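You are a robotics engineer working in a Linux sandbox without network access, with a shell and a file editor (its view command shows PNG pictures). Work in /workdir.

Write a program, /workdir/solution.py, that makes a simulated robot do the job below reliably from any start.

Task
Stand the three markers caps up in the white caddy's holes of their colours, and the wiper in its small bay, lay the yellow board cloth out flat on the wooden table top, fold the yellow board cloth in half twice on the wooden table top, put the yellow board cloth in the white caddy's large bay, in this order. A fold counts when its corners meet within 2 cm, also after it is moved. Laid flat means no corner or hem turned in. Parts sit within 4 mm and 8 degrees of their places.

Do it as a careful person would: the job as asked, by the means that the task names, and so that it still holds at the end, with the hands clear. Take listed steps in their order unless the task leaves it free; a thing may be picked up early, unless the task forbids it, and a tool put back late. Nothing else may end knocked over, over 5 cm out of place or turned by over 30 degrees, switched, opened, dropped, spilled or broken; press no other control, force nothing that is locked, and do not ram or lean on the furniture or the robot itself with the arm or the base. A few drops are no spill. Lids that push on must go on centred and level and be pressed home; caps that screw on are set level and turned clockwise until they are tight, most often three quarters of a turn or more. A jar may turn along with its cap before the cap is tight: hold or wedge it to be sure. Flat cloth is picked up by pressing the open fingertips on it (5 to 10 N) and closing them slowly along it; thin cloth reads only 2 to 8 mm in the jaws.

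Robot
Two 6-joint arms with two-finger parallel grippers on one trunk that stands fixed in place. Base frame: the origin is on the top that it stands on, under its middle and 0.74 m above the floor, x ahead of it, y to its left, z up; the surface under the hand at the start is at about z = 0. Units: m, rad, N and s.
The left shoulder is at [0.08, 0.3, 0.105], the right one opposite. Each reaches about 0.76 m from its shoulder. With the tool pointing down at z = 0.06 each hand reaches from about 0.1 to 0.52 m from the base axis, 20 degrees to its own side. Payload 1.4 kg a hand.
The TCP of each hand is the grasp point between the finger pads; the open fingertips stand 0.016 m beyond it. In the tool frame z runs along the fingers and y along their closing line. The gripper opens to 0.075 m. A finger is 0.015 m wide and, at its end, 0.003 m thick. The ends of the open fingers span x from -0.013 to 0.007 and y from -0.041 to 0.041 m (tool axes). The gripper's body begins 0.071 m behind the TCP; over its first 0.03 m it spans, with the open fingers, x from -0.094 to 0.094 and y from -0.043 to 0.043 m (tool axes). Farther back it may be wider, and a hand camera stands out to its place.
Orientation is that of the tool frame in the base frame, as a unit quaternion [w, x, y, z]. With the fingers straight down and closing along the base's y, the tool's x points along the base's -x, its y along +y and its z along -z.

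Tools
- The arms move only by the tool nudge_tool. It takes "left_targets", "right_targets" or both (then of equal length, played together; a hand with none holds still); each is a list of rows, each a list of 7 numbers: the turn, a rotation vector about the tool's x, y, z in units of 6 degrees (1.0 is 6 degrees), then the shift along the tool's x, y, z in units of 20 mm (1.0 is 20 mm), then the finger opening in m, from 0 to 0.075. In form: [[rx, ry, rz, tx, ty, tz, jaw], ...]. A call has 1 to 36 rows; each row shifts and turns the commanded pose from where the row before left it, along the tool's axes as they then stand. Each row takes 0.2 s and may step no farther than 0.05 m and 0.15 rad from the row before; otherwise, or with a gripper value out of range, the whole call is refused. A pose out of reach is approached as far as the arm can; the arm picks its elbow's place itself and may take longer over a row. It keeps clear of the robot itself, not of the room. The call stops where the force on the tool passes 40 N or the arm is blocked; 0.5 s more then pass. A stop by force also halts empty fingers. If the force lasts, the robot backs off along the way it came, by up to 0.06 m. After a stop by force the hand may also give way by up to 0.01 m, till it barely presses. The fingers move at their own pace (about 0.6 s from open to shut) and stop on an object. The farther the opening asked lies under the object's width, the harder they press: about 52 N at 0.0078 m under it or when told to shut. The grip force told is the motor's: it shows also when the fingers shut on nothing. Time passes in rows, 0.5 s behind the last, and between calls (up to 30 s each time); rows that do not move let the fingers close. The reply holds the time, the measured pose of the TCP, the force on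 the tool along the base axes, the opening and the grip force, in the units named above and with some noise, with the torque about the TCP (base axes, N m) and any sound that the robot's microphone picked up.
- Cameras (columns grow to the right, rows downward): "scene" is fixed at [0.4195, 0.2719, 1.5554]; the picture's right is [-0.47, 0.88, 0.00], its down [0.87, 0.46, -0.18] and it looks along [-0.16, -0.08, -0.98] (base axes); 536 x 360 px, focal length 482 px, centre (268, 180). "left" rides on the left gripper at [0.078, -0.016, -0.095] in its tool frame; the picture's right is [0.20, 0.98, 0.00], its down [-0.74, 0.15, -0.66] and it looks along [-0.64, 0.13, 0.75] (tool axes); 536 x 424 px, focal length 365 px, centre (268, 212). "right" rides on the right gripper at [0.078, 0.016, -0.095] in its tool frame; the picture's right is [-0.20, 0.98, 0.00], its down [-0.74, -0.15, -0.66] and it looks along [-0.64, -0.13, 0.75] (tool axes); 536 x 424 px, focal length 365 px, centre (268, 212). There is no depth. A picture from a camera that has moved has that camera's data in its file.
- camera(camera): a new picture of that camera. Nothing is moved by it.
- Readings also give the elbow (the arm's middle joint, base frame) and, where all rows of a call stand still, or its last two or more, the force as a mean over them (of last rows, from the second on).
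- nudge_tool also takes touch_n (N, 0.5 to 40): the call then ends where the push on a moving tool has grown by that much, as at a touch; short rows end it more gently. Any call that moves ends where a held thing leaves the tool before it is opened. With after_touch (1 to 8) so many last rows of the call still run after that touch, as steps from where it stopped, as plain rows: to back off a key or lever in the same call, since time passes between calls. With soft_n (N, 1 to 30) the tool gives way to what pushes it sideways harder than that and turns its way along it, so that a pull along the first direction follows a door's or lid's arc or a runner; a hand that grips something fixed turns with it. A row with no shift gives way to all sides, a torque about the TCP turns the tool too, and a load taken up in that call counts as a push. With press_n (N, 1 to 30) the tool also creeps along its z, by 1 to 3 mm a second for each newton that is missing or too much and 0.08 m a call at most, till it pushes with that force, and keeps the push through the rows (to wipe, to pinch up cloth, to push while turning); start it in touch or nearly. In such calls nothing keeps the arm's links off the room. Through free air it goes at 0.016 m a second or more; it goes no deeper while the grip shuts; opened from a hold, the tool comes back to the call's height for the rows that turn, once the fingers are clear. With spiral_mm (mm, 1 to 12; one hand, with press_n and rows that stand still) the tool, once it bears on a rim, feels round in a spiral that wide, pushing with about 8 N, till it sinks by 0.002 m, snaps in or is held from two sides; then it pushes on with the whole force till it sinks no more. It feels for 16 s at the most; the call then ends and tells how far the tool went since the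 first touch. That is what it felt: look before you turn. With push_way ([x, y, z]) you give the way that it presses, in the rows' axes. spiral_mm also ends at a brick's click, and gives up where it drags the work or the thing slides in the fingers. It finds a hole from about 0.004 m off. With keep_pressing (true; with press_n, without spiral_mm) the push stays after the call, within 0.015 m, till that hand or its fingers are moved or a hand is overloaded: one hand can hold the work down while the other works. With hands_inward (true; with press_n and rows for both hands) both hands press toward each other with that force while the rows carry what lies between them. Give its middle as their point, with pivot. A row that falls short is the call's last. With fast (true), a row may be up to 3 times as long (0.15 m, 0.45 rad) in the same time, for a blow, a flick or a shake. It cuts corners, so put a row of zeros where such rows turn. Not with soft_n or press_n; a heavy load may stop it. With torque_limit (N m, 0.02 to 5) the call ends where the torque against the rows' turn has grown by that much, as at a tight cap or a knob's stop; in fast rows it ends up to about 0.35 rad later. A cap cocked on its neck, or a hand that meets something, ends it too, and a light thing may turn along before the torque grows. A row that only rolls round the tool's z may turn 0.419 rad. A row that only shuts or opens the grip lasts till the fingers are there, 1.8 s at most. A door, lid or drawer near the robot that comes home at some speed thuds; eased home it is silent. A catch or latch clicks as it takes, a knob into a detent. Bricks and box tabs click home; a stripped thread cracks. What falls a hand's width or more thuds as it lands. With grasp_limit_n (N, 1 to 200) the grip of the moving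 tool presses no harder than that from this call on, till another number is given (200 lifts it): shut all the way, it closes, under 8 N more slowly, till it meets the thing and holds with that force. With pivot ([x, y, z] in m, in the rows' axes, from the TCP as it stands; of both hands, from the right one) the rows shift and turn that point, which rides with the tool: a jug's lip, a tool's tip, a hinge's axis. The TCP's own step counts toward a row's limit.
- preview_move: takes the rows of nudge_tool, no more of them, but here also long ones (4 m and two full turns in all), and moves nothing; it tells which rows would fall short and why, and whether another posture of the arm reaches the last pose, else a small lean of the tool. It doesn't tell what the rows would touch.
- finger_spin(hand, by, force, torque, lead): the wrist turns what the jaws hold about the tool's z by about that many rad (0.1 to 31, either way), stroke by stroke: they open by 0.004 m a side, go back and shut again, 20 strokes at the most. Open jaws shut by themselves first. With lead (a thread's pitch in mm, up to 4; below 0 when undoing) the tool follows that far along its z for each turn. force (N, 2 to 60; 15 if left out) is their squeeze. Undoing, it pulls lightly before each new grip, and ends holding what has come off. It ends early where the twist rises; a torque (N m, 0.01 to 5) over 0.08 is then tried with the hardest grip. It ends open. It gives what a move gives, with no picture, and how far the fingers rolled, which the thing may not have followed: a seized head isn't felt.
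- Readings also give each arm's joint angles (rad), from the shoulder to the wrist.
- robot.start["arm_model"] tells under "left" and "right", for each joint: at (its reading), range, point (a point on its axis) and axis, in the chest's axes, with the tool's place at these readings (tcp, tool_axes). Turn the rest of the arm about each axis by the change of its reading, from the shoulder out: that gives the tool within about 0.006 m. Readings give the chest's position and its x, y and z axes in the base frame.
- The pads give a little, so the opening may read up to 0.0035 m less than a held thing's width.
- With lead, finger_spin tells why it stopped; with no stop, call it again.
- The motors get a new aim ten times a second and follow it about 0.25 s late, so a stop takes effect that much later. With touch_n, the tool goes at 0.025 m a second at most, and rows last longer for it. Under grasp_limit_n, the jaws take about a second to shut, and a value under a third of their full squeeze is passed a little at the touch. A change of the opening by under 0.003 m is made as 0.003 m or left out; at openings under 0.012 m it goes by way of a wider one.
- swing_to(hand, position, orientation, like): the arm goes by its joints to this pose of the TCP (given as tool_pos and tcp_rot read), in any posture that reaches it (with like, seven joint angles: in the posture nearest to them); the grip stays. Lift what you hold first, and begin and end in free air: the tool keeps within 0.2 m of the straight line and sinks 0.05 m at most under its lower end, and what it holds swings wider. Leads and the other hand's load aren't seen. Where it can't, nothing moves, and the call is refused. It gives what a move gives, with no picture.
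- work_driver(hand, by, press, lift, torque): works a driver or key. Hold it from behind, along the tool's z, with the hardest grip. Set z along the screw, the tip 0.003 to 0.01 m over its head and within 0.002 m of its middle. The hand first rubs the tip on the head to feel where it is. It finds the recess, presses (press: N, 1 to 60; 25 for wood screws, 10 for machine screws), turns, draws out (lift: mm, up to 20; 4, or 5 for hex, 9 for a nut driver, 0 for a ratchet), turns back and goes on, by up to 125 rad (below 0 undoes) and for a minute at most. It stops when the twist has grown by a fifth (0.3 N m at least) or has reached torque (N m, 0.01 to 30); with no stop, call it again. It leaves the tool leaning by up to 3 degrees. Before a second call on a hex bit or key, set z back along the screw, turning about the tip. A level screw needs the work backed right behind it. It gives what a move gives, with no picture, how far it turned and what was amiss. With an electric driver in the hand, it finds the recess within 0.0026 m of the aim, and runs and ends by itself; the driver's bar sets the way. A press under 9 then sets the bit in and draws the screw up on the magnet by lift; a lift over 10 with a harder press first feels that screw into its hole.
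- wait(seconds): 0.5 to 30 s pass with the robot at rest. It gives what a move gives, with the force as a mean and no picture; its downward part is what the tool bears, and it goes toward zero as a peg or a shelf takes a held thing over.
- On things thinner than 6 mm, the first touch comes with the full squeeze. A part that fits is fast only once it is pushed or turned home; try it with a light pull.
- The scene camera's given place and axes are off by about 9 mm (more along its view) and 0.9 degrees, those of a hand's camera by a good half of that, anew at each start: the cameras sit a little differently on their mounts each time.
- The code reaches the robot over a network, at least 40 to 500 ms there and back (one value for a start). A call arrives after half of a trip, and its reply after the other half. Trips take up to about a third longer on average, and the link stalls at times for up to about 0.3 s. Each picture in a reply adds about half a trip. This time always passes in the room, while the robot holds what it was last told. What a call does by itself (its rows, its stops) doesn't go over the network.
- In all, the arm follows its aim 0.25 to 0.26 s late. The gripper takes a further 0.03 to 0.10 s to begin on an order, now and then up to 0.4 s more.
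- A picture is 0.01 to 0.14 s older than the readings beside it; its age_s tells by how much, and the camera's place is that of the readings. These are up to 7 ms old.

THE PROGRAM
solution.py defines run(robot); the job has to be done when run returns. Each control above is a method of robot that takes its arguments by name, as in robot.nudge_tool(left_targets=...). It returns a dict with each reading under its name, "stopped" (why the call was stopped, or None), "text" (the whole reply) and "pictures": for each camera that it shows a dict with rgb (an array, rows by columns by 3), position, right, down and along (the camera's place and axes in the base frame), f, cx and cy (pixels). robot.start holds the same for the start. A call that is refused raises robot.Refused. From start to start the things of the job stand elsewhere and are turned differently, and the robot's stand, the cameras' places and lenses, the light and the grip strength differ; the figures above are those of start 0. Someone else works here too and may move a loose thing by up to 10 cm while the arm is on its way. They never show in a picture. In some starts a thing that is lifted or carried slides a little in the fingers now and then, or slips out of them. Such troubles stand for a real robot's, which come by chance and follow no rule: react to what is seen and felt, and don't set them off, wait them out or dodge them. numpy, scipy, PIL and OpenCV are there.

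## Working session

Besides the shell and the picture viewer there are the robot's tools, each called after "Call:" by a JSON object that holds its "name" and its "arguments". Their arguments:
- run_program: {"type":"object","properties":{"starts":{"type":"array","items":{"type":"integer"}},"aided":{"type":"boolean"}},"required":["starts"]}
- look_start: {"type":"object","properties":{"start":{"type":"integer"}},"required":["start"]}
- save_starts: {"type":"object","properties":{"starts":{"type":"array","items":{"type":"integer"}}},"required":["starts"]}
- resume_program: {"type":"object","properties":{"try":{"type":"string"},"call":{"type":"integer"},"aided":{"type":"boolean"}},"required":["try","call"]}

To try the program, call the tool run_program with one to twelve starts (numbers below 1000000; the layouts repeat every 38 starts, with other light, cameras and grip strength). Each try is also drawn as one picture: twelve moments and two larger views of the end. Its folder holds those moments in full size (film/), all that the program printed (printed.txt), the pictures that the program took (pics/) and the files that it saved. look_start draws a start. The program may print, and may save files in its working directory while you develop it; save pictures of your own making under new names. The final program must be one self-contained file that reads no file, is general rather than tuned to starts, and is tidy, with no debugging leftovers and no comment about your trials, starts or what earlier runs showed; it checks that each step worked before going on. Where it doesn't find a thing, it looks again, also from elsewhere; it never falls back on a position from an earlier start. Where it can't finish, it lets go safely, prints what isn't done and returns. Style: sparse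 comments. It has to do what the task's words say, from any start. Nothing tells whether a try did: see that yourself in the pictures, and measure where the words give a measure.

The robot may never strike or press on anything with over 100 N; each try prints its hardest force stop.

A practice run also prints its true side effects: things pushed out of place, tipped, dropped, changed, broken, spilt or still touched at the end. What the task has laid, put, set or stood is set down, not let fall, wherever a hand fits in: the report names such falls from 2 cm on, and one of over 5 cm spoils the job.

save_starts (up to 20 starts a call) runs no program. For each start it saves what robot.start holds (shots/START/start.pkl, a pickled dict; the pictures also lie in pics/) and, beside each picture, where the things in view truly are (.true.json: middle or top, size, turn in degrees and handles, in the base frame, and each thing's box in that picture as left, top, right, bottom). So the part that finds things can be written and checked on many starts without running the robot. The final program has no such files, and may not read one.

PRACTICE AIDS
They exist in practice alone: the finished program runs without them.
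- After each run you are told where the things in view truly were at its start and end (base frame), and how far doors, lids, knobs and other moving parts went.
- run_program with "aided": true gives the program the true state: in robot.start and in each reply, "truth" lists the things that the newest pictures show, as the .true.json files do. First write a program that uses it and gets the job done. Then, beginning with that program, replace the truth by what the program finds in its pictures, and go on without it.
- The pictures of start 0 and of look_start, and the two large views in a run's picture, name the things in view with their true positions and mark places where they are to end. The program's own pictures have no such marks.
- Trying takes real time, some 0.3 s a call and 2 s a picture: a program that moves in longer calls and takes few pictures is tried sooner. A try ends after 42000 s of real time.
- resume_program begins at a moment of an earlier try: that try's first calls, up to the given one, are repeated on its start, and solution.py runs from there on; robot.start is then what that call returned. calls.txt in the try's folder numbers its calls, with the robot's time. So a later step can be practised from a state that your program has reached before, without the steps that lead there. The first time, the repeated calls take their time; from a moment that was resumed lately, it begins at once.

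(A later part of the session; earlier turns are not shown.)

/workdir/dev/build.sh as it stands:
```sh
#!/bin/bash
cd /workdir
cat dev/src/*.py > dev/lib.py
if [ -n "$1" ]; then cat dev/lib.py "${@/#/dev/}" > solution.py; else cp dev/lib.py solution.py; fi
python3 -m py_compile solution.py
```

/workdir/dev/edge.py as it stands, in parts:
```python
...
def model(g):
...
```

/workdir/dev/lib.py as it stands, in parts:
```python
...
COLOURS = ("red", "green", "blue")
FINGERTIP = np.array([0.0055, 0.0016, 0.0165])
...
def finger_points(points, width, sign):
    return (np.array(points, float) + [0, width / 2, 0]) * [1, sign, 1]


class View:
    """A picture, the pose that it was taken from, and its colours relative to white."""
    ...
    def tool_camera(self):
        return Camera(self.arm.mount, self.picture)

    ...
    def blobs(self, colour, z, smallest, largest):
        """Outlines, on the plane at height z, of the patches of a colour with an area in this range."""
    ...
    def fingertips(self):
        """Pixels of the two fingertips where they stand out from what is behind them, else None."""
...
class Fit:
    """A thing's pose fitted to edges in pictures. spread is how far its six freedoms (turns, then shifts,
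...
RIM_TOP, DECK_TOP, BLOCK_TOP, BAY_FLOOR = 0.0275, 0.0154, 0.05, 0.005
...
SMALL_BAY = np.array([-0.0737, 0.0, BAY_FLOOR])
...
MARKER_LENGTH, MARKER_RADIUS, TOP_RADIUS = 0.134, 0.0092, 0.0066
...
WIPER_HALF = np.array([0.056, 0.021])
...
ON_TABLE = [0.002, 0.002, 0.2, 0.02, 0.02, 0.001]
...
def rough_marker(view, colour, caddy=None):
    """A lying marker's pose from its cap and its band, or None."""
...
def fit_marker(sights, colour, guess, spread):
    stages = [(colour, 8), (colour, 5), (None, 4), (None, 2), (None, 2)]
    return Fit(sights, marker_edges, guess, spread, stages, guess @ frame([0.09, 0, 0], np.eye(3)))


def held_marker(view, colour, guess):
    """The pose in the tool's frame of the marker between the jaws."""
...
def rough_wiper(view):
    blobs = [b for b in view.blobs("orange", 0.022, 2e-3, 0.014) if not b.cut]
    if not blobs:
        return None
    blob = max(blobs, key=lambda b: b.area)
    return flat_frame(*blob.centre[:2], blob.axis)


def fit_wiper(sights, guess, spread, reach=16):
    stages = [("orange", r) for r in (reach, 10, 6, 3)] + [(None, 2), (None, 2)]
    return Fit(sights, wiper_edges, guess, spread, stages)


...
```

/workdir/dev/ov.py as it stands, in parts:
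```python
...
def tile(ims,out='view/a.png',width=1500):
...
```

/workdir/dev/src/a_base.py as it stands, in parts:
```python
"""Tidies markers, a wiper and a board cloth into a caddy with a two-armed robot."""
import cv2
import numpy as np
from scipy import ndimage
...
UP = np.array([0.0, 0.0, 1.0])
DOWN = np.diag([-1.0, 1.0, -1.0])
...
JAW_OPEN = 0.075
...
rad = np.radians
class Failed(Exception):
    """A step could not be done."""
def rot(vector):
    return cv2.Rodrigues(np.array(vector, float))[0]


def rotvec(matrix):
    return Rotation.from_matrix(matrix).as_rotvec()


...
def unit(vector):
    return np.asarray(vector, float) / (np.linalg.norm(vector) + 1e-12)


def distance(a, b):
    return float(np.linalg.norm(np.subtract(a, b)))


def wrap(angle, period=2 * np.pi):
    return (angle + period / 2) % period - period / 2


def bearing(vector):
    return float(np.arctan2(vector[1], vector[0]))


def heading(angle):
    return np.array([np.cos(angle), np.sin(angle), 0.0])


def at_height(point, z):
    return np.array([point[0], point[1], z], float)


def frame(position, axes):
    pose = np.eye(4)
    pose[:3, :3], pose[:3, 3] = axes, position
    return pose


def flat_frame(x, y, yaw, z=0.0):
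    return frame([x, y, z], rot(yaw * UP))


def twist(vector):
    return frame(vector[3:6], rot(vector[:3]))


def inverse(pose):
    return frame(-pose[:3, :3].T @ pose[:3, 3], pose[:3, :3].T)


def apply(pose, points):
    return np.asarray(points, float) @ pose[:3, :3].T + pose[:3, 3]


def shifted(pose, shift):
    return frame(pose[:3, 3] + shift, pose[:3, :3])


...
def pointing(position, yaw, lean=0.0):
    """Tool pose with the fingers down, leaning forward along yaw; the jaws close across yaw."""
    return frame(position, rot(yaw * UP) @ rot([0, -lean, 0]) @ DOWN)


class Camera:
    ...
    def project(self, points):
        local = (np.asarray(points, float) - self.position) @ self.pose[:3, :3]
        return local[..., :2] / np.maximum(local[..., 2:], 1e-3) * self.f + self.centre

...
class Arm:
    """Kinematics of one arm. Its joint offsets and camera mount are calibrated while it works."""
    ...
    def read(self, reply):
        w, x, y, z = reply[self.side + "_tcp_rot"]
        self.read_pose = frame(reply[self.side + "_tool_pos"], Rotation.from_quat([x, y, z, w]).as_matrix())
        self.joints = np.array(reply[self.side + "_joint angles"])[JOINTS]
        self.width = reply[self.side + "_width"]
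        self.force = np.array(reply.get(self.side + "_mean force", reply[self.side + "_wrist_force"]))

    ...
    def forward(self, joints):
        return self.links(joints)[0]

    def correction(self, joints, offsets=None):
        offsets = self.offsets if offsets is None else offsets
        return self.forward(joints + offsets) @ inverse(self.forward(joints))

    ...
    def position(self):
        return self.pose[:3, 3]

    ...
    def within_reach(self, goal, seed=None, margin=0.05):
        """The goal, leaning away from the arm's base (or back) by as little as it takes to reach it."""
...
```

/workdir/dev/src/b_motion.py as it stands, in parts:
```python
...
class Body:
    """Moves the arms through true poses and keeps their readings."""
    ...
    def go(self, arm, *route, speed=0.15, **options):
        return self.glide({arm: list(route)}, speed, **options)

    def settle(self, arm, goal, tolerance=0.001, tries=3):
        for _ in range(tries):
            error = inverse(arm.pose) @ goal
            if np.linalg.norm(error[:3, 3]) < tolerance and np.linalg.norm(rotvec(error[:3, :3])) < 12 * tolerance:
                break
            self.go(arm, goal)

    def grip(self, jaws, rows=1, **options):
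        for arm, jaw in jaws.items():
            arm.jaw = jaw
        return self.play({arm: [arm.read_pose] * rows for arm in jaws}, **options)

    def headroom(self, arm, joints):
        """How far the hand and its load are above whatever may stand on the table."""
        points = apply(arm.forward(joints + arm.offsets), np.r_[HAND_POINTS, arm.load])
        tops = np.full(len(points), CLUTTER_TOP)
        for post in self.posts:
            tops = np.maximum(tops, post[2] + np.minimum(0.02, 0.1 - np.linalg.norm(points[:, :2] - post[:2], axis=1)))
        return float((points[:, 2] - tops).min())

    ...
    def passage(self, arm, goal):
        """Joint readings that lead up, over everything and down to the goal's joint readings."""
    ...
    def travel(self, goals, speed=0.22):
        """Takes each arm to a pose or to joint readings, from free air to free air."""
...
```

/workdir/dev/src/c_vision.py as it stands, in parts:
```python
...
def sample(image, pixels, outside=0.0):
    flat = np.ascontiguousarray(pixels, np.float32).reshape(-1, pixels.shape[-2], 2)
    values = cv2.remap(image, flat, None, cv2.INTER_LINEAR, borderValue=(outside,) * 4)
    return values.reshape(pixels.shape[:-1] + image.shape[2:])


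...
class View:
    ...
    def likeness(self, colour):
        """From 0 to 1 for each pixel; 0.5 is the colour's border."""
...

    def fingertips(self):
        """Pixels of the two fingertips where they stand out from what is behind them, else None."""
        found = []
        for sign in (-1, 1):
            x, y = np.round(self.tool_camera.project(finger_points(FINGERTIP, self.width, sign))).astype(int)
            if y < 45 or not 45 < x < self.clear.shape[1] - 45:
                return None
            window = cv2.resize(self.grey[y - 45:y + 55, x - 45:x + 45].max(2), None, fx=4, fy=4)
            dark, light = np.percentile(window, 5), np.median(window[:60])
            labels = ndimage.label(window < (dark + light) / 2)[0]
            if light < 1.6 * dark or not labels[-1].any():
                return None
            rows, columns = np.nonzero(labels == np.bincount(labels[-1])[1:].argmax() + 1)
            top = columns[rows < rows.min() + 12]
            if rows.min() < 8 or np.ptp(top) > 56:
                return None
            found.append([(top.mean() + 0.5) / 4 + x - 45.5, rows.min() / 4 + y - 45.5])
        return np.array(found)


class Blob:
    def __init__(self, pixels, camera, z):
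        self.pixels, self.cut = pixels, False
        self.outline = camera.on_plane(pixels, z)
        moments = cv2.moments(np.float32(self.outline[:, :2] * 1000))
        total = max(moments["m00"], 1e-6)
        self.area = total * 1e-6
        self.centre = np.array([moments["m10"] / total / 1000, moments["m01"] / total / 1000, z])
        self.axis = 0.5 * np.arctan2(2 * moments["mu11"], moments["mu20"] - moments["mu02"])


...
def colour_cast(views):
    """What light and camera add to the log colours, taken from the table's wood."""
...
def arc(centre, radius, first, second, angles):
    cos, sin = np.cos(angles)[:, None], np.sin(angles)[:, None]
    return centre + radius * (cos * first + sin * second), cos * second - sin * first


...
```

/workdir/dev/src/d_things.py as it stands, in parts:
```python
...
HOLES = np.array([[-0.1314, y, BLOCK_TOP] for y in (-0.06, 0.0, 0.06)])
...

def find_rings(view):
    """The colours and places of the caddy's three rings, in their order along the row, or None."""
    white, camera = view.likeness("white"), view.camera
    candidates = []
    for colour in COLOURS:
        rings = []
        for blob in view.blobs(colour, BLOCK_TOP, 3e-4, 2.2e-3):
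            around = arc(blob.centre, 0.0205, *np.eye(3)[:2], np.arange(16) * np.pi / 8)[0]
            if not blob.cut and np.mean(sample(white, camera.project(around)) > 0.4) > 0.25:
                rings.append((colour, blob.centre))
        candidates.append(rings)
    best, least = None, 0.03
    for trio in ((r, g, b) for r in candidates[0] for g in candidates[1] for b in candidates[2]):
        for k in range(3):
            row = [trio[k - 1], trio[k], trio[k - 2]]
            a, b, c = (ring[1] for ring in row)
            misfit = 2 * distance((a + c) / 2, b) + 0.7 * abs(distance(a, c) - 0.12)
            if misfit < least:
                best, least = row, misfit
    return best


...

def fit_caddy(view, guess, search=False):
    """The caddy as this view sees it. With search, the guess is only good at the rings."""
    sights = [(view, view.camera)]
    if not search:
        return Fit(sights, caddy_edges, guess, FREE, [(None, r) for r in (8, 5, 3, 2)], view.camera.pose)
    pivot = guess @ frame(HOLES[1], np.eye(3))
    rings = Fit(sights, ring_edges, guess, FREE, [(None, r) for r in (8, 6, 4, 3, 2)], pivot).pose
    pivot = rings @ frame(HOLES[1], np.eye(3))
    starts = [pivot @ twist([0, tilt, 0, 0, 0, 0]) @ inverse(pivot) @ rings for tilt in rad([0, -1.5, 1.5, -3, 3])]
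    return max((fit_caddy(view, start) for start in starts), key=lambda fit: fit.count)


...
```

```bash
cd /workdir && cat > /tmp/t.py <<'E'
import sys,pickle,time; sys.path.insert(0,'dev'); from lib import *; from ov import *
np.set_printoptions(linewidth=200,suppress=True,precision=3)
D=pickle.load(open(f'runs/005_start1/log.pkl','rb')); A=Arm('left',D['start'])
ims=[]
for e in [D['log'][k] for k in (0,1,5,9,11,12)]:
    A.read(e['r']); v=View(e['pic'],A,[0,0,0.02]); ims.append(np.uint8(v.picture['rgb']*(0.5+0.5*v.clear[...,None])))
    print([(c,[(b.centre[:2].round(3).tolist(),round(b.area*1e4,1),b.cut) for b in v.blobs(c,BLOCK_TOP,1e-4,5e-3)]) for c in COLOURS])
tile(ims,width=1620)
E
python3 /tmp/t.py
```

```text
[('red', []), ('green', [([0.188, 0.697], 3.1, True)]), ('blue', [([0.332, 0.489], 7.5, False)])]
[('red', [([0.181, 0.628], 2.5, True)]), ('green', [([0.178, 0.692], 5.4, True)]), ('blue', [([0.182, 0.751], 4.4, True)])]
[('red', []), ('green', [([0.163, 0.705], 10.3, True)]), ('blue', [([0.162, 0.774], 10.3, False), ([0.363, 0.464], 4.6, True)])]
[('red', [([0.144, 0.613], 9.7, False), ([0.258, 0.457], 6.2, False), ([0.311, 0.454], 1.9, False)]), ('green', [([0.306, 0.42], 2.4, True)]), ('blue', [([0.284, 0.497], 5.5, False), ([0.339, 0.494], 1.6, False)])]
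[('red', [([0.149, 0.621], 2.7, True)]), ('green', [([0.147, 0.673], 9.9, False)]), ('blue', [([0.28, 0.515], 5.8, False), ([0.333, 0.513], 1.8, False)])]
[('red', []), ('green', [([0.152, 0.682], 3.0, True)]), ('blue', [([0.147, 0.739], 9.9, False), ([0.287, 0.524], 6.2, False), ([0.343, 0.523], 2.0, False)])]
```

View /workdir/view/a.png

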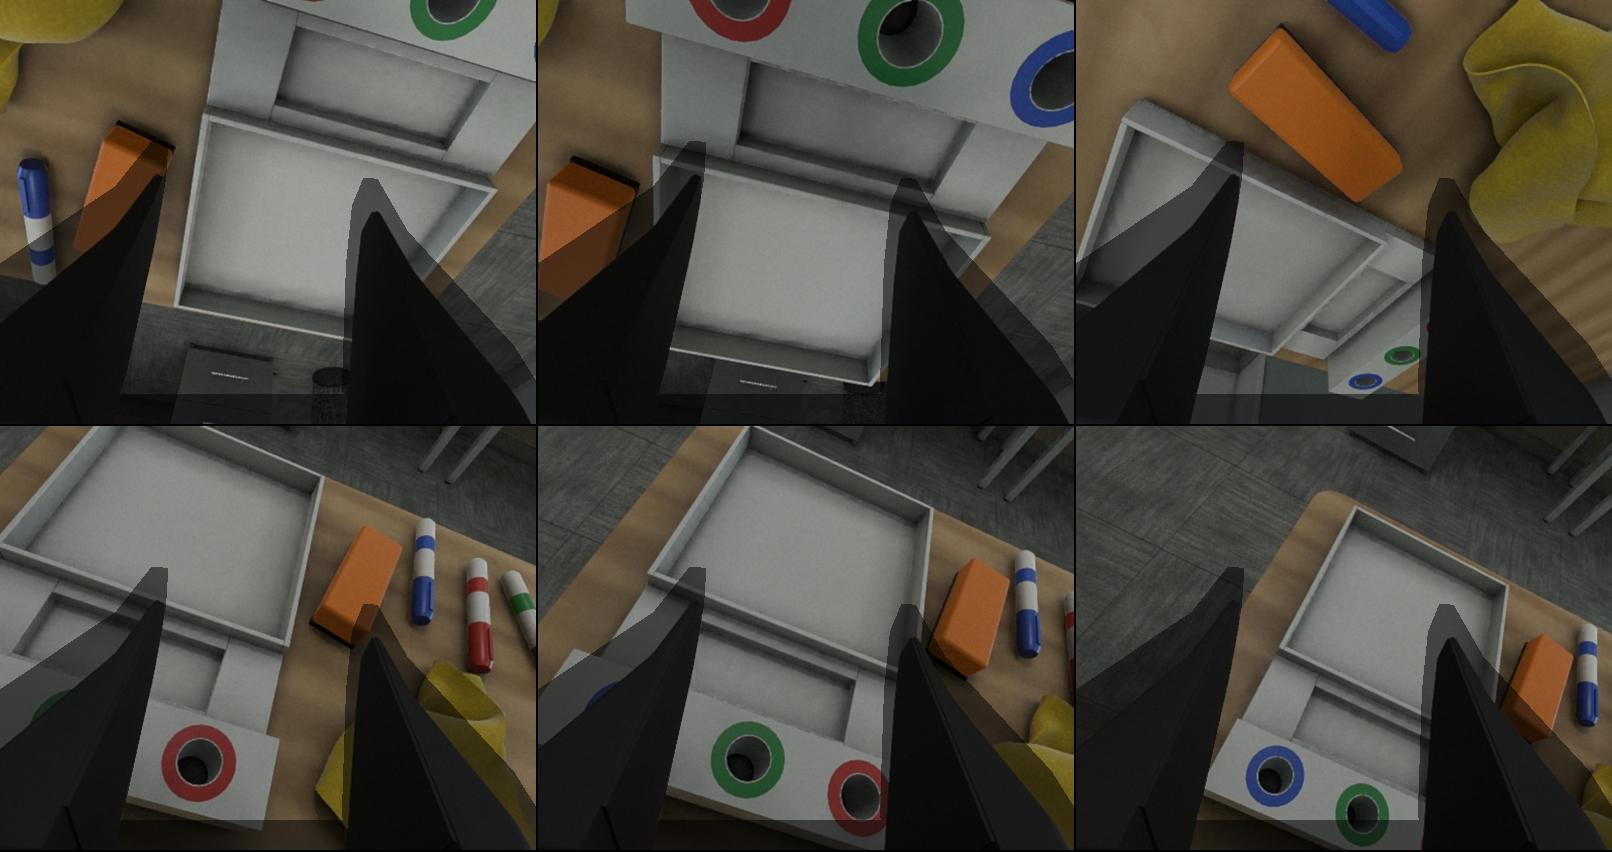

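```bash
cd /workdir && cat > /tmp/t.py <<'E'
import sys,pickle,time; sys.path.insert(0,'dev'); from lib import *; from ov import *
np.set_printoptions(linewidth=200,suppress=True,precision=1)
out=[]
for st in range(40):
    s=pickle.load(open(f'shots/{st}/start.pkl','rb'))
    for side in ('left','right'):
        A=Arm(side,s); v=View(s['pictures'][side],A); f=v.fingertips()
        pr=v.tool_camera.project(np.array([finger_points(FINGERTIP,v.width,k) for k in (-1,1)]))
        out.append(f'{st}{side[0]}:'+('None' if f is None else str((f-pr).ravel().round().astype(int).tolist())))
print(' '.join(out))
D=pickle.load(open(f'runs/005_start1/log.pkl','rb')); A=Arm('left',D['start'])
for e in D['log'][:8]:
    A.read(e['r']); v=View(e['pic'],A); f=v.fingertips(); pr=v.tool_camera.project(np.array([finger_points(FINGERTIP,v.width,k) for k in (-1,1)]))
    print(v.width,None if f is None else (f-pr).ravel())
E
python3 /tmp/t.py
```

```text
0l:[10, 7, 2, 4] 0r:[0, -5, -1, -5] 1l:None 1r:[-9, 5, 4, 3] 2l:[-9, 14, 1, 14] 2r:[0, -5, -5, -2] 3l:[8, -2, 20, -27] 3r:[-6, -2, 0, -3] 4l:None 4r:[18, -15, 13, -17] 5l:[12, 4, 44, -29] 5r:[-3, -2, 0, -2] 6l:[0, 1, 1, 2] 6r:[-6, 6, -6, 6] 7l:None 7r:[2, -4, -12, -3] 8l:[17, -1, 10, -2] 8r:[8, -8, 2, -8] 9l:[12, 0, 9, 0] 9r:[2, -6, 2, -8] 10l:[0, -3, 44, -28] 10r:[13, 16, 15, 18] 11l:[-19, -10, -7, -8] 11r:[13, -3, 16, -3] 12l:[13, 13, -3, 10] 12r:[10, -6, 14, -6] 13l:[3, 7, 26, 12] 13r:None 14l:[0, -13, 2, -12] 14r:[-4, 8, -1, 8] 15l:[0, 11, -12, 10] 15r:[3, 8, 4, 8] 16l:None 16r:[-2, 0, 15, -4] 17l:[2, -10, 12, -8] 17r:[4, 2, -16, 6] 18l:[-3, -16, -9, -16] 18r:[-3, 3, 9, 0] 19l:[-18, 17, -10, 17] 19r:[2, -6, 7, -6] 20l:None 20r:[-4, -7, -1, -9] 21l:[-10, -6, 3, -4] 21r:[-6, 6, -12, 6] 22l:[-7, -4, -4, -5] 22r:[-22, 6, -10, 5] 23l:[-3, -17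, 2, -15] 23r:[-7, -7, -2, -11] 24l:None 24r:[0, -11, 1, -13] 25l:[-11, -2, -10, 0] 25r:[4, 9, 6, 10] 26l:[-8, 9, -9, 9] 26r:[1, 4, 5, 3] 27l:[-4, -11, -2, -11] 27r:[-2, 7, 8, 4] 28l:None 28r:[-5, 0, -19, 4] 29l:[4, -1, 8, 1] 29r:[1, 0, 4, 0] 30l:[-8, 9, -3, 10] 30r:[-4, -2, -13, -2] 31l:[12, 8, 28, 10] 31r:[2, 12, -2, 16] 32l:None 32r:[-24, -2, -11, -5] 33l:None 33r:[-26, -7, -18, -9] 34l:[-9, 5, -11, 5] 34r:[-1, 0, -3, -2] 35l:[17, 4, 4, -1] 35r:[-11, 5, 12, 2] 36l:[-7, 10, 39, -19] 36r:[-7, -9, 1, -11] 37l:None 37r:[-9, -4, -2, -4] 38l:[-3, -5, -14, -5] 38r:[10, 1, -3, 1] 39l:None 39r:[11, 2, 14, 0]
0.075 [-0.8 28.2  5.9 28.3]
0.075 None
0.075 [-1.4 27.2  5.9 28.3]
0.075 [-1.5 27.4 -5.8 24. ]
0.075 [-42.5  -8.6 -40.6  15.8]
0.075 [-1.7 27.7  6.  27.5]
0.075 [-0.7 27.4  5.7 27.8]
0.075 [ 0.4 28.2  5.8 28.3]
```

```bash
cd /workdir && python3 - <<'E'
p='/workdir/dev/src/d_things.py'; s=open(p).read()
old=s[s.index("def find_rings"):s.index("def fit_caddy")]
new='''def find_rings(view, colour):
    white, camera, found = view.likeness("white"), view.camera, []
    for blob in view.blobs(colour, BLOCK_TOP, 3e-4, 2.2e-3):
        around = arc(blob.centre, 0.0205, *np.eye(3)[:2], np.arange(16) * np.pi / 8)[0]
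        if not blob.cut and np.mean(sample(white, camera.project(around)) > 0.4) > 0.25:
            found.append(blob.centre)
    return found


def rough_caddy(view):
    """The caddy's pose and the colours of its holes from its row of three rings, or None."""
    row, least = None, 0.03
    for trio in product(*([(colour, ring) for ring in find_rings(view, colour)] for colour in COLOURS)):
        for k in range(3):
            a, b, c = trio[k - 1][1], trio[k][1], trio[k - 2][1]
            misfit = 2 * distance((a + c) / 2, b) + 0.7 * abs(distance(a, c) - 0.12)
            if misfit < least:
                row, least = [trio[k - 1], trio[k], trio[k - 2]], misfit
    if row is None:
        return None
    white, options = view.likeness("white") * view.clear, []
    for rings in (row, row[::-1]):
        yaw = bearing(rings[2][1] - rings[0][1]) - np.pi / 2
        pose = flat_frame(*(rings[1][1] - HOLES[1, 0] * heading(yaw))[:2], yaw)
        inside = [(x, y, 0.01) for x in np.linspace(-0.09, 0.12, 12) for y in np.linspace(-0.07, 0.07, 8)]
        options.append((sample(white, view.camera.project(apply(pose, inside))).mean(), pose, [r[0] for r in rings]))
    return max(options, key=lambda option: option[0])[1:]


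def caddy_at_rings(view, guess, colours):
    """The guess, moved onto those of its rings that are in sight."""
    pairs = []
    for colour, hole in zip(colours, apply(guess, HOLES)):
        rings = sorted(find_rings(view, colour), key=lambda ring: distance(ring, hole))
        if rings and distance(rings[0], hole) < 0.13:
            pairs.append((hole, rings[0]))
    if not pairs:
        return guess
    holes, rings = np.transpose(pairs, (1, 0, 2))
    turn = bearing(rings[-1] - rings[0]) - bearing(holes[-1] - holes[0])
    return frame(at_height(rings.mean(0), 0), rot(turn * UP)) @ shifted(guess, -at_height(holes.mean(0), 0))


'''
s=s.replace(old,new); open(p,'w').write(s)
p='/workdir/dev/src/a_base.py'; s=open(p).read()
s=s.replace('import cv2\n','from itertools import product\n\nimport cv2\n'); open(p,'w').write(s)
p='/workdir/dev/src/c_vision.py'; s=open(p).read()
old=s[s.index("\n    def fingertips"):s.index("\n\nclass Blob")]
s=s.replace(old,'')
s=s.replace('''

class Blob:''','''

def find_fingertip(brightness, expected):
    """The pixel of the dark finger's tip near the expected one, or None."""
    x, y = np.round(expected).astype(int)
    if y < 50 or not 50 < x < brightness.shape[1] - 50:
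        return None
    window = cv2.resize(brightness[y - 50:y + 70, x - 50:x + 50], None, fx=4, fy=4)
    dark, light = np.percentile(window, 3), np.median(window[:60])
    labels = ndimage.label(window < 0.6 * dark + 0.4 * light)[0]
    if light < 1.6 * dark or not labels[-1].any():
        return None
    rows, columns = np.nonzero(labels == np.bincount(labels[-1])[1:].argmax() + 1)
    top = columns[rows < rows.min() + 12]
    if rows.min() < 8 or np.ptp(top) > 56 or np.ptp(columns[rows < rows.min() + 60]) > 110:
        return None
    return np.array([(top.mean() + 0.5) / 4 + x - 50.5, rows.min() / 4 + y - 50.5])


class Blob:''')
open(p,'w').write(s)
E
cat > dev/src/e_calibration.py <<'E'


def unpack(pose):
    return np.r_[rotvec(pose[:3, :3]), pose[:3, 3]]


class Calibration:
    """Fits an arm's joint offsets and camera mount to views of the caddy and of the open fingertips."""

    SPREAD = np.r_[1e-4, [0.03] * 5, [0.009] * 3, [0.005] * 3, 0.002, 0.002, 0.3, 0.1, 0.1, 0.002]
    NOISE = np.diag(np.r_[[rad(0.15)] * 3, [0.001] * 3] ** 2)

    def __init__(self, arm, caddy):
        self.arm, self.guess, self.caddy = arm, caddy, caddy
        self.state = np.zeros(len(self.SPREAD))
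        self.sightings, self.tips, self.backdrops = [], [], []

    def add(self, view, fit):
        whiten = np.linalg.cholesky(np.linalg.inv(fit.covariance + self.NOISE)).T
        self.sightings.append((view, inverse(view.camera.pose) @ fit.pose, whiten))

    def add_fingers(self, view):
        """Only the fingers stay dark in all pictures."""
        self.backdrops.append(view.grey.max(2))
        brightness = np.float32(np.percentile(self.backdrops, 80, axis=0))
        camera, self.tips = Camera(self.arm.given_mount, view.picture), []
        for sign in (-1, 1):
            point = finger_points(FINGERTIP, view.width, sign)
            pixel = find_fingertip(brightness, camera.project(point))
            if pixel is not None:
                self.tips.append((view.picture, point, pixel))

    def split(self, state):
        values = state * self.SPREAD
        return values[:6], self.arm.given_mount @ twist(values[6:12]), self.guess @ twist(values[12:])

    def view_misses(self, state):
        offsets, mount, caddy = self.split(state)
        return [whiten @ unpack(seen @ inverse(caddy) @ self.arm.correction(view.joints, offsets) @ view.read_pose @ mount)
                for view, seen, whiten in self.sightings]

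    def misses(self, state):
        mount = self.split(state)[1]
        tips = [Camera(mount, picture).project(point) - pixel for picture, point, pixel in self.tips]
        return np.concatenate([state, *self.view_misses(state), *tips])

    def solve(self):
        """Updates the arm and returns each view's misfit, in units of its noise."""
        self.state = least_squares(self.misses, self.state, loss="soft_l1", f_scale=2.0, max_nfev=25).x
        self.arm.offsets, self.arm.mount, self.caddy = self.split(self.state)
        return np.array([np.sqrt(np.mean(miss ** 2)) for miss in self.view_misses(self.state)])
E
dev/build.sh && cat > dev/t9.py <<'E'
import sys,pickle,time; sys.path.insert(0,'dev'); from lib import *
np.set_printoptions(linewidth=200,suppress=True,precision=2)
for st in (1,3,4):
    D=pickle.load(open(f'runs/005_start{st}/log.pkl','rb')); A=Arm('left',D['start'])
    views=[]
    for e in D['log']:
        A.read(e['r']); views.append((e,View(e['pic'],A)))
    cast=colour_cast([v for _,v in views[10:14]]); print('cast',cast)
    cal=Calibration(A,flat_frame(0.33,0.63,0.05))
    for k,(e,_) in enumerate(views[:12]):
        t=time.time()
        A.read(e['r']); cal.add_fingers(View(e['pic'],A,cast)); cal.solve()
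        v=View(e['pic'],A,cast)
        f=fit_caddy(v,caddy_at_rings(v,cal.caddy,COLOURS),search=True)
        if f.share>0.5 and f.count>60: cal.add(v,f)
        m=cal.solve() if cal.sightings else [0]
        print(k,f'{f.share:.2f}',f.count,np.array([t[2] for t in cal.tips]).ravel().round(1),'miss %.1f %.1f'%(m[-1],max(m)),np.degrees(A.offsets),unpack(cal.caddy)[2:]*[57.3,1e3,1e3,1e3],'%.1fs'%(time.time()-t))
    print(cal.state[6:12], cal.misses(cal.state)[-4:])
E
python3 dev/t9.py
```

```text
cast [0.   0.   0.02]
0 0.19 58 [157.7 174.8 375.4 211.8] miss 0.0 0.0 [0. 0. 0. 0. 0. 0.] [  2.87 330.   630.     0.  ] 0.2s
1 0.18 56 [157.6 174.5 375.3 211.5] miss 0.0 0.0 [0. 0. 0. 0. 0. 0.] [  2.87 330.   630.     0.  ] 0.2s
2 0.20 69 [157.5 174.5 375.3 211.5] miss 0.0 0.0 [0. 0. 0. 0. 0. 0.] [  2.87 330.   630.     0.  ] 0.2s
3 0.54 177 [157.4 174.2 375.3 211.5] miss 0.1 0.1 [ 0.   -0.13  0.61  2.54  0.11  0.04] [ -1.8  292.59 671.93  -0.45] 0.3s
4 0.91 249 [157.4 174.  375.2 211.5] miss 1.2 1.4 [ 0.    0.    0.19  2.7  -0.56  2.22] [  0.33 291.68 667.59  -0.07] 0.3s
5 0.92 305 [157.1 174.2 375.2 211.5] miss 0.5 2.0 [ 0.   -0.48  0.76  2.89 -0.38  1.71] [ -0.5  290.8  664.69   0.03] 0.5s
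6 0.92 261 [157.4 174.2 375.2 211.2] miss 0.6 2.0 [ 0.   -0.05  0.42  2.87 -0.45  2.47] [  0.21 290.48 665.4   -0.02] 0.6s
7 0.69 177 [157.5 174.2 375.2 211.5] miss 1.9 2.8 [ 0.    0.37  0.28  2.98 -1.02  2.16] [  0.   292.15 663.68  -0.4 ] 0.8s
8 0.98 277 [157.4 174.2 375.2 211.2] miss 0.4 2.8 [ 0.   -0.2   1.06  2.76 -0.92  2.39] [  0.18 290.13 662.49  -0.21] 0.7s
9 0.97 247 [157.3 174.  375.2 211.2] miss 0.3 2.8 [ 0.   -0.22  0.94  2.9  -0.89  2.35] [  0.17 289.88 662.44   0.42] 0.7s
10 0.95 321 [157.3 174.  375.2 211.2] miss 1.0 2.9 [ 0.   -0.07  0.78  2.97 -0.82  2.32] [  0.08 290.07 662.75   0.35] 0.7s
11 0.93 298 [157.3 174.  375.1 211.2] miss 0.8 2.9 [ 0.    0.04  0.59  3.11 -0.77  2.3 ] [  0.03 290.05 662.93   0.59] 0.8s
[-0.79  0.51 -0.61 -0.28 -2.24  0.85] [ 0.14  0.27 -0.37 -0.33]
cast [0.01 0.   0.  ]
0 0.23 61 [166.4 146.2 376.2 181. ] miss 0.0 0.0 [0. 0. 0. 0. 0. 0.] [  2.87 330.   630.     0.  ] 0.2s
1 0.68 186 [166.5 146.2 376.2 180.5] miss 0.0 0.0 [ 0.   -0.01  0.1   0.26  0.59  0.02] [ -0.72 304.59 661.19  -0.05] 0.3s
2 0.96 259 [166.4 146.2 376.2 180.8] miss 1.2 1.2 [ 0.   -0.29  0.31 -0.11 -0.16  1.  ] [  0.12 307.61 660.17   0.14] 0.4s
3 0.92 317 [166.3 146.2 376.2 180.5] miss 0.4 2.2 [ 0.   -0.03  0.06 -0.6   0.83  2.23] [  1.01 305.86 664.63   0.33] 0.5s
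4 0.46 120 [166.3 146.  376.2 180.5] miss 0.4 2.2 [ 0.   -0.01  0.05 -0.6   0.83  2.19] [  1.01 305.91 664.72   0.32] 0.5s
5 0.92 291 [166.4 146.  376.2 180.5] miss 0.4 2.3 [ 0.    0.44 -0.62 -0.47  0.78  1.75] [  0.55 307.16 666.18   0.16] 0.6s
6 0.92 242 [166.4 146.  376.2 180.5] miss 0.9 2.2 [ 0.    0.3  -0.31 -0.56  0.8   1.45] [  0.33 306.49 665.8    0.28] 0.6s
7 0.98 218 [166.4 146.  376.2 180.5] miss 0.5 2.5 [ 0.    0.26 -0.24 -0.64  0.78  1.42] [  0.32 306.7  665.73   0.36] 0.6s
8 0.94 294 [166.4 146.  376.2 180.5] miss 0.9 2.5 [ 0.   -0.37  0.87 -1.19  0.87  1.68] [  0.62 305.1  664.62  -0.02] 0.9s
9 0.91 233 [166.4 145.8 376.2 180.5] miss 0.5 2.5 [ 0.   -0.44  0.96 -1.24  0.89  1.65] [  0.64 304.93 664.57   0.27] 0.9s
10 0.89 289 [166.4 145.8 376.2 180.5] miss 0.9 2.5 [ 0.   -0.29  0.83 -1.22  0.98  1.62] [  0.58 304.97 665.13   0.11] 0.8s
11 0.92 251 [166.4 145.8 376.2 180.5] miss 0.6 2.5 [ 0.   -0.17  0.67 -1.15  1.05  1.58] [  0.54 304.9  665.55   0.13] 0.8s
[ 0.17  0.05  0.33 -0.54  0.31 -0.3 ] [ 0.54 -0.62 -1.28  0.09]
cast [-0.01  0.    0.03]
0 0.18 48 [365.2 184. ] miss 0.0 0.0 [0. 0. 0. 0. 0. 0.] [  2.87 330.   630.     0.  ] 0.1s
1 0.29 82 [365.1 183.5] miss 0.0 0.0 [0. 0. 0. 0. 0. 0.] [  2.87 330.   630.     0.  ] 0.2s
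2 0.15 51 [154.2 145.5 365.2 183.5] miss 0.0 0.0 [0. 0. 0. 0. 0. 0.] [  2.87 330.   630.     0.  ] 0.2s
3 0.31 106 [154.3 145.5 365.2 183.5] miss 0.0 0.0 [0. 0. 0. 0. 0. 0.] [  2.87 330.   630.     0.  ] 0.2s
4 0.13 37 [154.3 145.5 365.2 183.5] miss 0.0 0.0 [0. 0. 0. 0. 0. 0.] [  2.87 330.   630.     0.  ] 0.2s
5 0.58 182 [154.2 145.2 365.2 183.5] miss 0.0 0.0 [ 0.    0.57  0.26 -0.53 -0.28  0.03] [ -1.4  311.25 673.85   0.24] 0.3s
6 0.90 242 [154.3 145.5 365.1 183.5] miss 1.3 3.0 [ 0.    0.37  0.26  0.75 -1.28  2.6 ] [ -0.29 300.87 659.9   -0.08] 0.5s
7 0.98 259 [154.3 145.5 365.2 183.5] miss 0.5 3.1 [ 0.    0.34  0.34  0.89 -1.7   3.  ] [ -0.16 302.54 659.37   0.08] 0.5s
8 0.91 262 [154.3 145.2 365.1 183.5] miss 0.7 3.2 [ 0.   -0.03  0.95  0.69 -1.62  3.37] [  0.2  301.33 658.73   0.47] 0.7s
9 0.95 237 [154.2 145.2 365.1 183.5] miss 0.5 3.2 [ 0.   -0.04  0.99  0.69 -1.55  3.3 ] [  0.09 301.05 658.66   0.68] 0.6s
10 0.87 272 [154.3 145.2 365.1 183.2] miss 1.3 3.2 [ 0.    0.22  0.73  0.79 -1.4   3.25] [ -0.07 300.84 659.12   0.4 ] 0.6s
11 0.92 271 [154.3 145.2 365.1 183.2] miss 0.7 3.2 [ 0.    0.39  0.51  0.92 -1.3   3.21] [ -0.14 300.65 659.55   0.26] 0.7s
[-0.46 -0.21 -0.53  0.74 -0.   -0.2 ] [ 0.79 -0.13 -0.04 -0.75]
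```

```bash
cd /workdir && python3 - <<'E'
p='/workdir/dev/src/b_motion.py'; s=open(p).read()
s=s.replace("np.minimum(0.02, 0.1 - np.linalg.norm(points[:, :2] - post[:2], axis=1)))","np.minimum(0.02, 0.18 - 4 * np.linalg.norm(points[:, :2] - post[:2], axis=1)))")
open(p,'w').write(s)
E
cat > dev/src/f_bench.py <<'E'


# Joint readings from which the left camera sees the caddy; the first joint counts from the caddy's bearing.
CADDY_POSTURES = np.array([
    [0.73, -0.28, 2.33, 0.67, 2.73, -1.47], [0.83, -0.13, 2.22, 1.14, 2.73, -0.72], [0.47, 0.12, 1.74, 1.36, 2.15, -0.2],
    [-0.19, 0.3, 1.36, 1.33, 1.48, -1.36], [-0.17, 0.5, 1.17, 1.39, 1.71, 0.68], [-0.88, 0.28, 1.67, 1.16, 0.63, 0.23],
    [-0.83, -0.28, 1.95, 0.83, 1.03, 1.76]])
GOOD_FIT = 0.78


class Bench:
    """Finds the things on the table."""

    def __init__(self, robot):
        self.body = Body(robot)
        self.left, self.right = self.body.left, self.body.right
        self.casts, self.views = {}, []
        self.caddy, self.hole_colours = None, None

    def look(self, arm=None):
        name = "scene" if arm is None else arm.side
        picture = self.body.call("camera", camera=name)["pictures"][name]
        if name not in self.casts:
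            self.casts[name] = colour_cast([View(picture, arm)])
        view = View(picture, arm, self.casts[name])
        self.views = [view] + self.views[:9]
        return view

    def look_over(self, arm, point, yaw=None):
        out = at_height(point, 0) - arm.base
        yaw = bearing(out) if yaw is None else yaw
        self.body.travel({arm: arm.within_reach(pointing(at_height(point, 0.125) - 0.04 * heading(yaw), yaw))})
        return self.look(arm)

    def sweep(self, arm, near=None):
        """Views of all the table that the arm reaches, from the fixed camera and from the hand."""
        side = np.sign(arm.base[1])
        places = [arm.base + reach * heading(side * rad(angle))
                  for reach, angles in ((0.34, (-50, -15, 20, 55, 85)), (0.2, (70, 10, -50))) for angle in angles]
        if near is not None:
            places.sort(key=lambda place: distance(place, near))
        for place in places:
            yield self.look_over(arm, place)
            yield self.look()

    def search(self, name, spot, near=None):
        """What spot finds in the newest views or, failing that, in new ones."""
        for view in chain(list(self.views), self.sweep(self.left, near)):
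            found = spot(view)
            if found is not None:
                return found
        raise Failed(f"the {name} was not found")

    def survey(self):
        """Finds the caddy and calibrates the left arm on it."""
        arm = self.left
        arm.jaw = JAW_OPEN
        bare = self.look_over(arm, arm.base + 0.3 * heading(rad(-35)))
        for _ in range(3):
            self.views = []
            self.look()
            rough, self.hole_colours = self.search("caddy", rough_caddy)
            if self.calibrate(rough, bare):
                return
        raise Failed("the caddy could not be measured")

    def calibrate(self, rough, bare):
        arm, views = self.left, []
        calibration = Calibration(arm, rough)
        calibration.add_fingers(bare)
        calibration.solve()
        for posture in CADDY_POSTURES:
            self.body.travel({arm: posture + np.eye(6)[0] * bearing(calibration.caddy[:3, 3] - arm.base) * arm.axes[0, 2]})
            views.append(self.look(arm))
            calibration.add_fingers(views[-1])
            fit = fit_caddy(views[-1], caddy_at_rings(views[-1], calibration.caddy, self.hole_colours), search=True)
            if fit.share > GOOD_FIT:
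                calibration.add(views[-1], fit)
            calibration.solve()
        calibration.sightings = []
        for view in views:
            fit = fit_caddy(view, calibration.caddy)
            if fit.share > GOOD_FIT:
                calibration.add(view, fit)
        misfits = calibration.solve()
        self.caddy = calibration.caddy
        return np.sum(misfits < 2.5) >= len(views) - 1

    def caddy_in(self, view, share=0.7):
        """The caddy's pose as this view sees it, or None."""
        fit = fit_caddy(view, self.caddy)
        if fit.share < share:
            fit = fit_caddy(view, caddy_at_rings(view, self.caddy, self.hole_colours), search=True)
        if fit.share < share or fit.count < 60:
            return None
        if distance(fit.pose[:3, 3], self.caddy[:3, 3]) > 0.008:
            self.caddy = flat_frame(*fit.pose[:2, 3], bearing(fit.pose[:3, 0]))
        return fit.pose
E
cat > dev/src/g_parts.py <<'E'


MARKER_GRIP, MARKER_LEAN = 0.097, rad(20)
SIDEWAYS = np.array([-0.7, 0.5, 1.5, 1.0, 0.4, 1.3])


def marker_grasp(marker, height=0.0):
    return pointing(at_height(apply(marker, [MARKER_GRIP, 0, 0]), 0.0185 + height), bearing(-marker[:3, 0]), MARKER_LEAN)


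def upright(foot, held, yaw):
    """The tool pose, pointing along yaw, that stands the held marker on this spot."""
    axes = pointing(foot, yaw + np.pi, MARKER_LEAN - np.pi / 2)[:3, :3]
    tilt = np.cross(axes @ held[:3, 0], UP)
    axes = rot(unit(tilt) * np.arcsin(np.linalg.norm(tilt))) @ axes
    return frame(foot - axes @ held[:3, 3], axes)


def wiper_grasp(wiper, height=0.0):
    return pointing(at_height(apply(wiper, [-0.01, 0, 0]), 0.03 + height), bearing(wiper[:3, 0]))


class Parts:
    """Puts the markers and the wiper into the caddy with the left hand."""

    def __init__(self, bench):
        self.bench, self.body, self.arm = bench, bench.body, bench.left

    def lower(self, goal, force=6):
        """Goes to the goal unless something is in the way; tells how far above it the tool stopped."""
        self.body.go(self.arm, goal, speed=0.04, touch_n=force)
        return self.arm.position[2] - goal[2, 3]

    def release(self, jaw):
        self.body.grip({self.arm: jaw})
        self.arm.load = np.zeros((0, 3))

    def pick_marker(self, colour):
        """Returns the marker's pose in the hand, or None."""
        bench, arm = self.bench, self.arm
        marker = bench.search(f"{colour} marker", lambda view: rough_marker(view, colour, bench.caddy))
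        arm.jaw = JAW_OPEN
        view = bench.look_over(arm, apply(marker, [MARKER_LENGTH / 2, 0, 0]))
        marker = rough_marker(view, colour, bench.caddy)
        if marker is None:
            return None
        marker = fit_marker([(view, view.camera)], colour, marker, ON_TABLE).pose
        arm.jaw = 0.036
        self.body.go(arm, marker_grasp(marker, 0.07), marker_grasp(marker, 0.028))
        view = bench.look(arm)
        fit = fit_marker([(view, view.camera)], colour, marker, [0.002, 0.02, 0.1, 0.01, 0.01, 0.002])
        if fit.share < 0.6:
            return None
        marker = fit.pose
        self.body.settle(arm, marker_grasp(marker, 0.025), 0.002, 1)
        if self.lower(marker_grasp(marker)) > 0.005:
            return None
        self.body.grip({arm: 0.0})
        if abs(arm.width - 0.018) > 0.004:
            self.release(0.036)
            return None
        held = inverse(arm.pose) @ marker
        axis = unit(held[:3, 0] * [1, 0, 1])
        arm.load = held[None, :3, 3]
        return frame(held[:3, 3] * [1, 0, 1], np.c_[axis, [0, 1, 0], np.cross(axis, [0, 1, 0])])

    def hole_approach(self, hole, held):
        """The way to point, and the joint readings over the hole, that leave the wrist the most room."""
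        arm, options = self.arm, []
        square = bearing(self.bench.caddy[:3, 0])
        seed = SIDEWAYS + np.eye(6)[0] * bearing(hole - arm.base) * arm.axes[0, 2]
        for turn in rad(np.arange(-24, 49, 4)):
            ends = [arm.solve(upright(at_height(hole, z), held, square + turn), seed) for z in (0.11, 0.0, BLOCK_TOP + 0.025)]
            if all(joints is not None for joints in ends):
                room = min(np.minimum(ends - arm.limits[:, 0], arm.limits[:, 1] - ends).min(), 0.4)
                options.append((room - 0.4 * abs(turn), square + turn, ends[-1]))
        if not options:
            raise Failed("a hole is out of reach")
        return max(options, key=lambda option: option[0])[1:]

    def insert_marker(self, colour, held):
        bench, arm = self.bench, self.arm
        hole = HOLES[bench.hole_colours.index(colour)]
        yaw, joints = self.hole_approach(apply(bench.caddy, hole), held)
        self.body.travel({arm: joints})
        for _ in range(8):
            view = bench.look(arm)
            fit, caddy = held_marker(view, colour, held), bench.caddy_in(view)
            if arm.width < 0.012 or caddy is None:
                return False
            held, mouth = fit.pose, apply(caddy, hole)
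            off = apply(arm.pose, held[:3, 3]) - mouth
            if np.linalg.norm(off[:2]) > 0.0015 or off[2] > 0.012:
                self.body.go(arm, upright(mouth + UP * (0.006 if np.linalg.norm(off[:2]) < 0.012 else 0.025), held, yaw), speed=0.06)
            elif self.lower(upright(mouth - UP * (BLOCK_TOP - 0.002), held, yaw), 5) > 0.012:
                self.body.go(arm, upright(mouth + UP * 0.008, held, yaw), speed=0.06)
            else:
                self.release(0.046)
                self.body.posts.append(at_height(mouth, MARKER_LENGTH + BAY_FLOOR))
                self.body.go(arm, shifted(arm.pose, UP * 0.07))
                return True
        return False

    def stand_marker(self, colour):
        for _ in range(5):
            held = self.pick_marker(colour)
            if held is not None and self.insert_marker(colour, held):
                return
            self.bench.views = self.bench.views[:1]
        raise Failed(f"the {colour} marker could not be stood in its hole")

    def pick_wiper(self):
        bench, arm = self.bench, self.arm
        wiper = bench.search("wiper", rough_wiper)
        arm.jaw = JAW_OPEN
        view = bench.look_over(arm, wiper[:3, 3])
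        wiper = rough_wiper(view)
        if wiper is None:
            return None
        wiper = fit_wiper([(view, view.camera)], wiper, ON_TABLE).pose
        out = bearing(wiper[:3, 3] - arm.base)
        wiper = flat_frame(*wiper[:2, 3], out + wrap(bearing(wiper[:3, 0]) - out, np.pi))
        arm.jaw = 0.06
        self.body.go(arm, wiper_grasp(wiper, 0.03))
        view = bench.look(arm)
        fit = fit_wiper([(view, view.camera)], wiper, ON_TABLE, 12)
        if fit.share < 0.6:
            return None
        wiper = fit.pose
        self.body.settle(arm, wiper_grasp(wiper, 0.025), 0.002, 1)
        if self.lower(wiper_grasp(wiper)) > 0.005:
            return None
        self.body.grip({arm: 0.0})
        if abs(arm.width - 0.04) > 0.005:
            self.release(0.06)
            return None
        held = inverse(arm.pose) @ wiper
        arm.load = apply(held, [[-WIPER_HALF[0], 0, 0], [WIPER_HALF[0], 0, 0]])
        return frame(held[:3, 3] * [1, 0, 1], DOWN)

    def seat_wiper(self, held):
        bench, arm = self.bench, self.arm
        out = bearing(apply(bench.caddy, SMALL_BAY) - arm.base) - bearing(bench.caddy[:3, 0])
        seat = flat_frame(*SMALL_BAY[:2], np.sign(wrap(out)) * np.pi / 2, BAY_FLOOR)

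        def over(caddy, height, aside=0.0):
            return caddy @ shifted(seat, [aside, 0, height]) @ inverse(held)

        self.body.travel({arm: over(bench.caddy, 0.045, 0.07)})
        self.body.go(arm, over(bench.caddy, 0.032, 0.006), speed=0.1)
        for _ in range(8):
            view = bench.look(arm)
            fit = fit_wiper([(view, view.tool_camera)], held, [0.01, 0.08, 0.01, 0.008, 0.002, 0.004], 12)
            caddy = bench.caddy_in(view, 0.5)
            if arm.width < 0.03 or caddy is None:
                return False
            held = fit.pose
            off = unpack(inverse(caddy @ seat) @ arm.pose @ held)
            if np.abs(off[3:5]).max() + WIPER_HALF[0] * abs(off[2]) > 0.0015 or off[5] > 0.022:
                self.body.go(arm, over(caddy, 0.016 if np.abs(off[3:5]).max() < 0.01 else 0.03), speed=0.06)
            elif self.lower(over(caddy, -0.003)) > 0.008:
                self.body.go(arm, over(caddy, 0.017), speed=0.06)
            else:
                self.release(arm.width + 0.009)
                self.body.go(arm, shifted(arm.pose, UP * 0.03), shifted(arm.pose, UP * 0.04 + 0.06 * caddy[:3, 0]))
                return True
        return False

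    def stow_wiper(self):
        for _ in range(5):
            held = self.pick_wiper()
            if held is not None and self.seat_wiper(held):
                return
            self.bench.views = self.bench.views[:1]
        raise Failed("the wiper could not be put in its bay")
E
sed -i 's/from itertools import product/from itertools import chain, product/' dev/src/a_base.py
cat > dev/dbg.py <<'E'


import pickle, traceback, time
np.set_printoptions(linewidth=200, suppress=True, precision=4)
LOG = open('log.txt', 'w'); COUNT = dict(call=0, pic=0)
def log(*a): print(*a, file=LOG, flush=True)
_call = Body.call
def call(self, tool, **k):
    r = _call(self, tool, **k); COUNT['call'] += 1
    if tool == 'camera':
        COUNT['pic'] += 1; self.truth = r.get('truth'); log(COUNT['call'], 'camera', k['camera'])
    else:
        arms = [a for a in (self.left, self.right) if a.side + '_targets' in k]
        log(COUNT['call'], 't%.1f' % r['clock'], *[f"{a.side[0]}{len(k[a.side+'_targets'])} {(a.position*1000).round(1)} w{a.width*1000:.1f} f{a.force}" for a in arms], {n: v for n, v in k.items() if 'targets' not in n} or '', r['stopped'] or '', '|'.join(l for l in r['text'].splitlines() if 'sound' in l or 'short' in l))
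    return r
Body.call = call
_look = Bench.look
VIEWS = []
def look(self, arm=None):
    v = _look(self, arm); v.n = COUNT['call']; v.fits = []
    VIEWS.append(dict(n=v.n, picture=v.picture, side=arm and arm.side, reply={k: x for k, x in self.body.reply.items() if k != 'pictures'}, camera=v.camera.pose, mount=arm and arm.mount, offsets=arm and arm.offsets, truth=self.body.truth, fits=v.fits, cast=self.casts['scene' if arm is None else arm.side]))
    return v
Bench.look = look
_fit = Fit.__init__
def fit_init(self, sights, model, guess, spread, stages, pivot=None):
    _fit(self, sights, model, guess, spread, stages, pivot)
    v, c = sights[0]
    if model is not ring_edges and hasattr(v, 'fits'):
        v.fits.append((model.__name__, c.pose, self.pose, self.share))
        log('   fit', v.n, model.__name__, '%.2f' % self.share, self.count, (self.pose[:3, 3] * 1000).round(1), np.degrees(rotvec(self.pose[:3, :3])).round(1))
Fit.__init__ = fit_init
_solve = Calibration.solve
def cal_solve(self):
    m = _solve(self); log('   cal', m.round(1), np.degrees(self.arm.offsets).round(2), self.state[6:12].round(1), (self.caddy[:3, 3] * 1000).round(1), len(self.tips)); return m
Calibration.solve = cal_solve
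def save_state(bench, name='state.pkl'):
    robot, views = bench.body.robot, bench.views
    bench.body.robot = None; bench.views = []
    pickle.dump(dict(call=COUNT['call'], casts=bench.casts, caddy=bench.caddy, colours=bench.hole_colours, posts=bench.body.posts, arms={a.side: vars(a) for a in (bench.left, bench.right)}), open(name, 'wb'))
    bench.body.robot, bench.views = robot, views
def guarded(f):
    def run(robot):
        try: f(robot)
        except Exception: print(traceback.format_exc()[-900:]); log(traceback.format_exc())
        pickle.dump(VIEWS, open('views.pkl', 'wb'))
    return run
E
cat > dev/exp_parts.py <<'E'
@guarded
def run(robot):
    pickle.dump(robot.start, open('start.pkl', 'wb'))
    bench = Bench(robot); bench.survey(); save_state(bench, 'state0.pkl')
    parts = Parts(bench)
    for colour in bench.hole_colours[::-1]:
        log('==', colour); parts.stand_marker(colour)
    log('== wiper'); parts.stow_wiper()
    bench.look_over(bench.left, [0.3, 0.3, 0]); save_state(bench)
    print('done', COUNT, bench.body.reply['clock'])
E
dev/build.sh dbg.py exp_parts.py
cat > /tmp/t.py <<'E'
import sys,pickle,time; sys.path.insert(0,'dev'); from lib import *
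np.set_printoptions(linewidth=200,suppress=True,precision=2)
class R: start=pickle.load(open('shots/3/start.pkl','rb'))
b=Bench(R); b.caddy=flat_frame(.303,.665,0); P=Parts(b); A=b.left
m=flat_frame(.45,.3,np.pi,MARKER_RADIUS); g=marker_grasp(m); held=inverse(g)@m; print(held)
for h in HOLES:
    t=time.time(); y,q=P.hole_approach(apply(b.caddy,h),held); print(np.degrees(y),q,time.time()-t)
A.joints=A.solve(g); A.load=held[None,:3,3]
t=time.time(); r=b.body.passage(A,q); print(time.time()-t)
for j in r[::2]: p=A.forward(j); print(p[:3,3],apply(p,held[:3,3]),j)
E
python3 /tmp/t.py
```

```text
[[ 0.94  0.   -0.34 -0.09]
 [ 0.   -1.    0.    0.  ]
 [-0.34 -0.   -0.94  0.04]
 [ 0.    0.    0.    1.  ]]
12.000000000000002 [-1.81  0.12  2.12  0.98  0.35  1.49] 0.34436893463134766
12.000000000000002 [-1.77  0.3   1.9   0.9   0.35  1.61] 0.3491322994232178
12.000000000000002 [-1.74  0.49  1.63  0.9   0.35  1.7 ] 0.40567708015441895
0.017354726791381836
[0.35 0.3  0.03] [0.45 0.3  0.02] [ 0.   -0.01  2.2   0.6   1.57  0.  ]
[0.35 0.3  0.06] [0.45 0.3  0.05] [ 0.   -0.04  2.11  0.72  1.57  0.  ]
[0.35 0.3  0.09] [0.45 0.3  0.08] [ 0.   -0.07  2.01  0.85  1.57  0.  ]
[0.35 0.3  0.12] [0.45 0.3  0.11] [ 0.   -0.08  1.9   0.97  1.57  0.  ]
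[0.36 0.33 0.13] [0.45 0.36 0.11] [-0.22 -0.03  1.86  0.97  1.42  0.21]
[0.37 0.37 0.13] [0.45 0.43 0.11] [-0.43  0.02  1.81  0.98  1.27  0.42]
[0.38 0.42 0.15] [0.43 0.49 0.11] [-0.65  0.08  1.77  0.98  1.11  0.64]
[0.37 0.48 0.16] [0.4  0.55 0.11] [-0.87  0.14  1.73  0.99  0.96  0.85]
[0.35 0.54 0.17] [0.35 0.61 0.1 ] [-1.09  0.21  1.68  0.99  0.81  1.06]
[0.31 0.61 0.19] [0.3  0.66 0.1 ] [-1.3   0.29  1.64  1.    0.66  1.27]
[0.25 0.67 0.2 ] [0.24 0.7  0.1 ] [-1.52  0.37  1.6   1.01  0.5   1.48]
[0.16 0.72 0.2 ] [0.17 0.73 0.11] [-1.74  0.46  1.55  1.01  0.35  1.7 ]
[0.16 0.72 0.17] [0.17 0.73 0.08] [-1.74  0.49  1.63  0.9   0.35  1.7 ]
```

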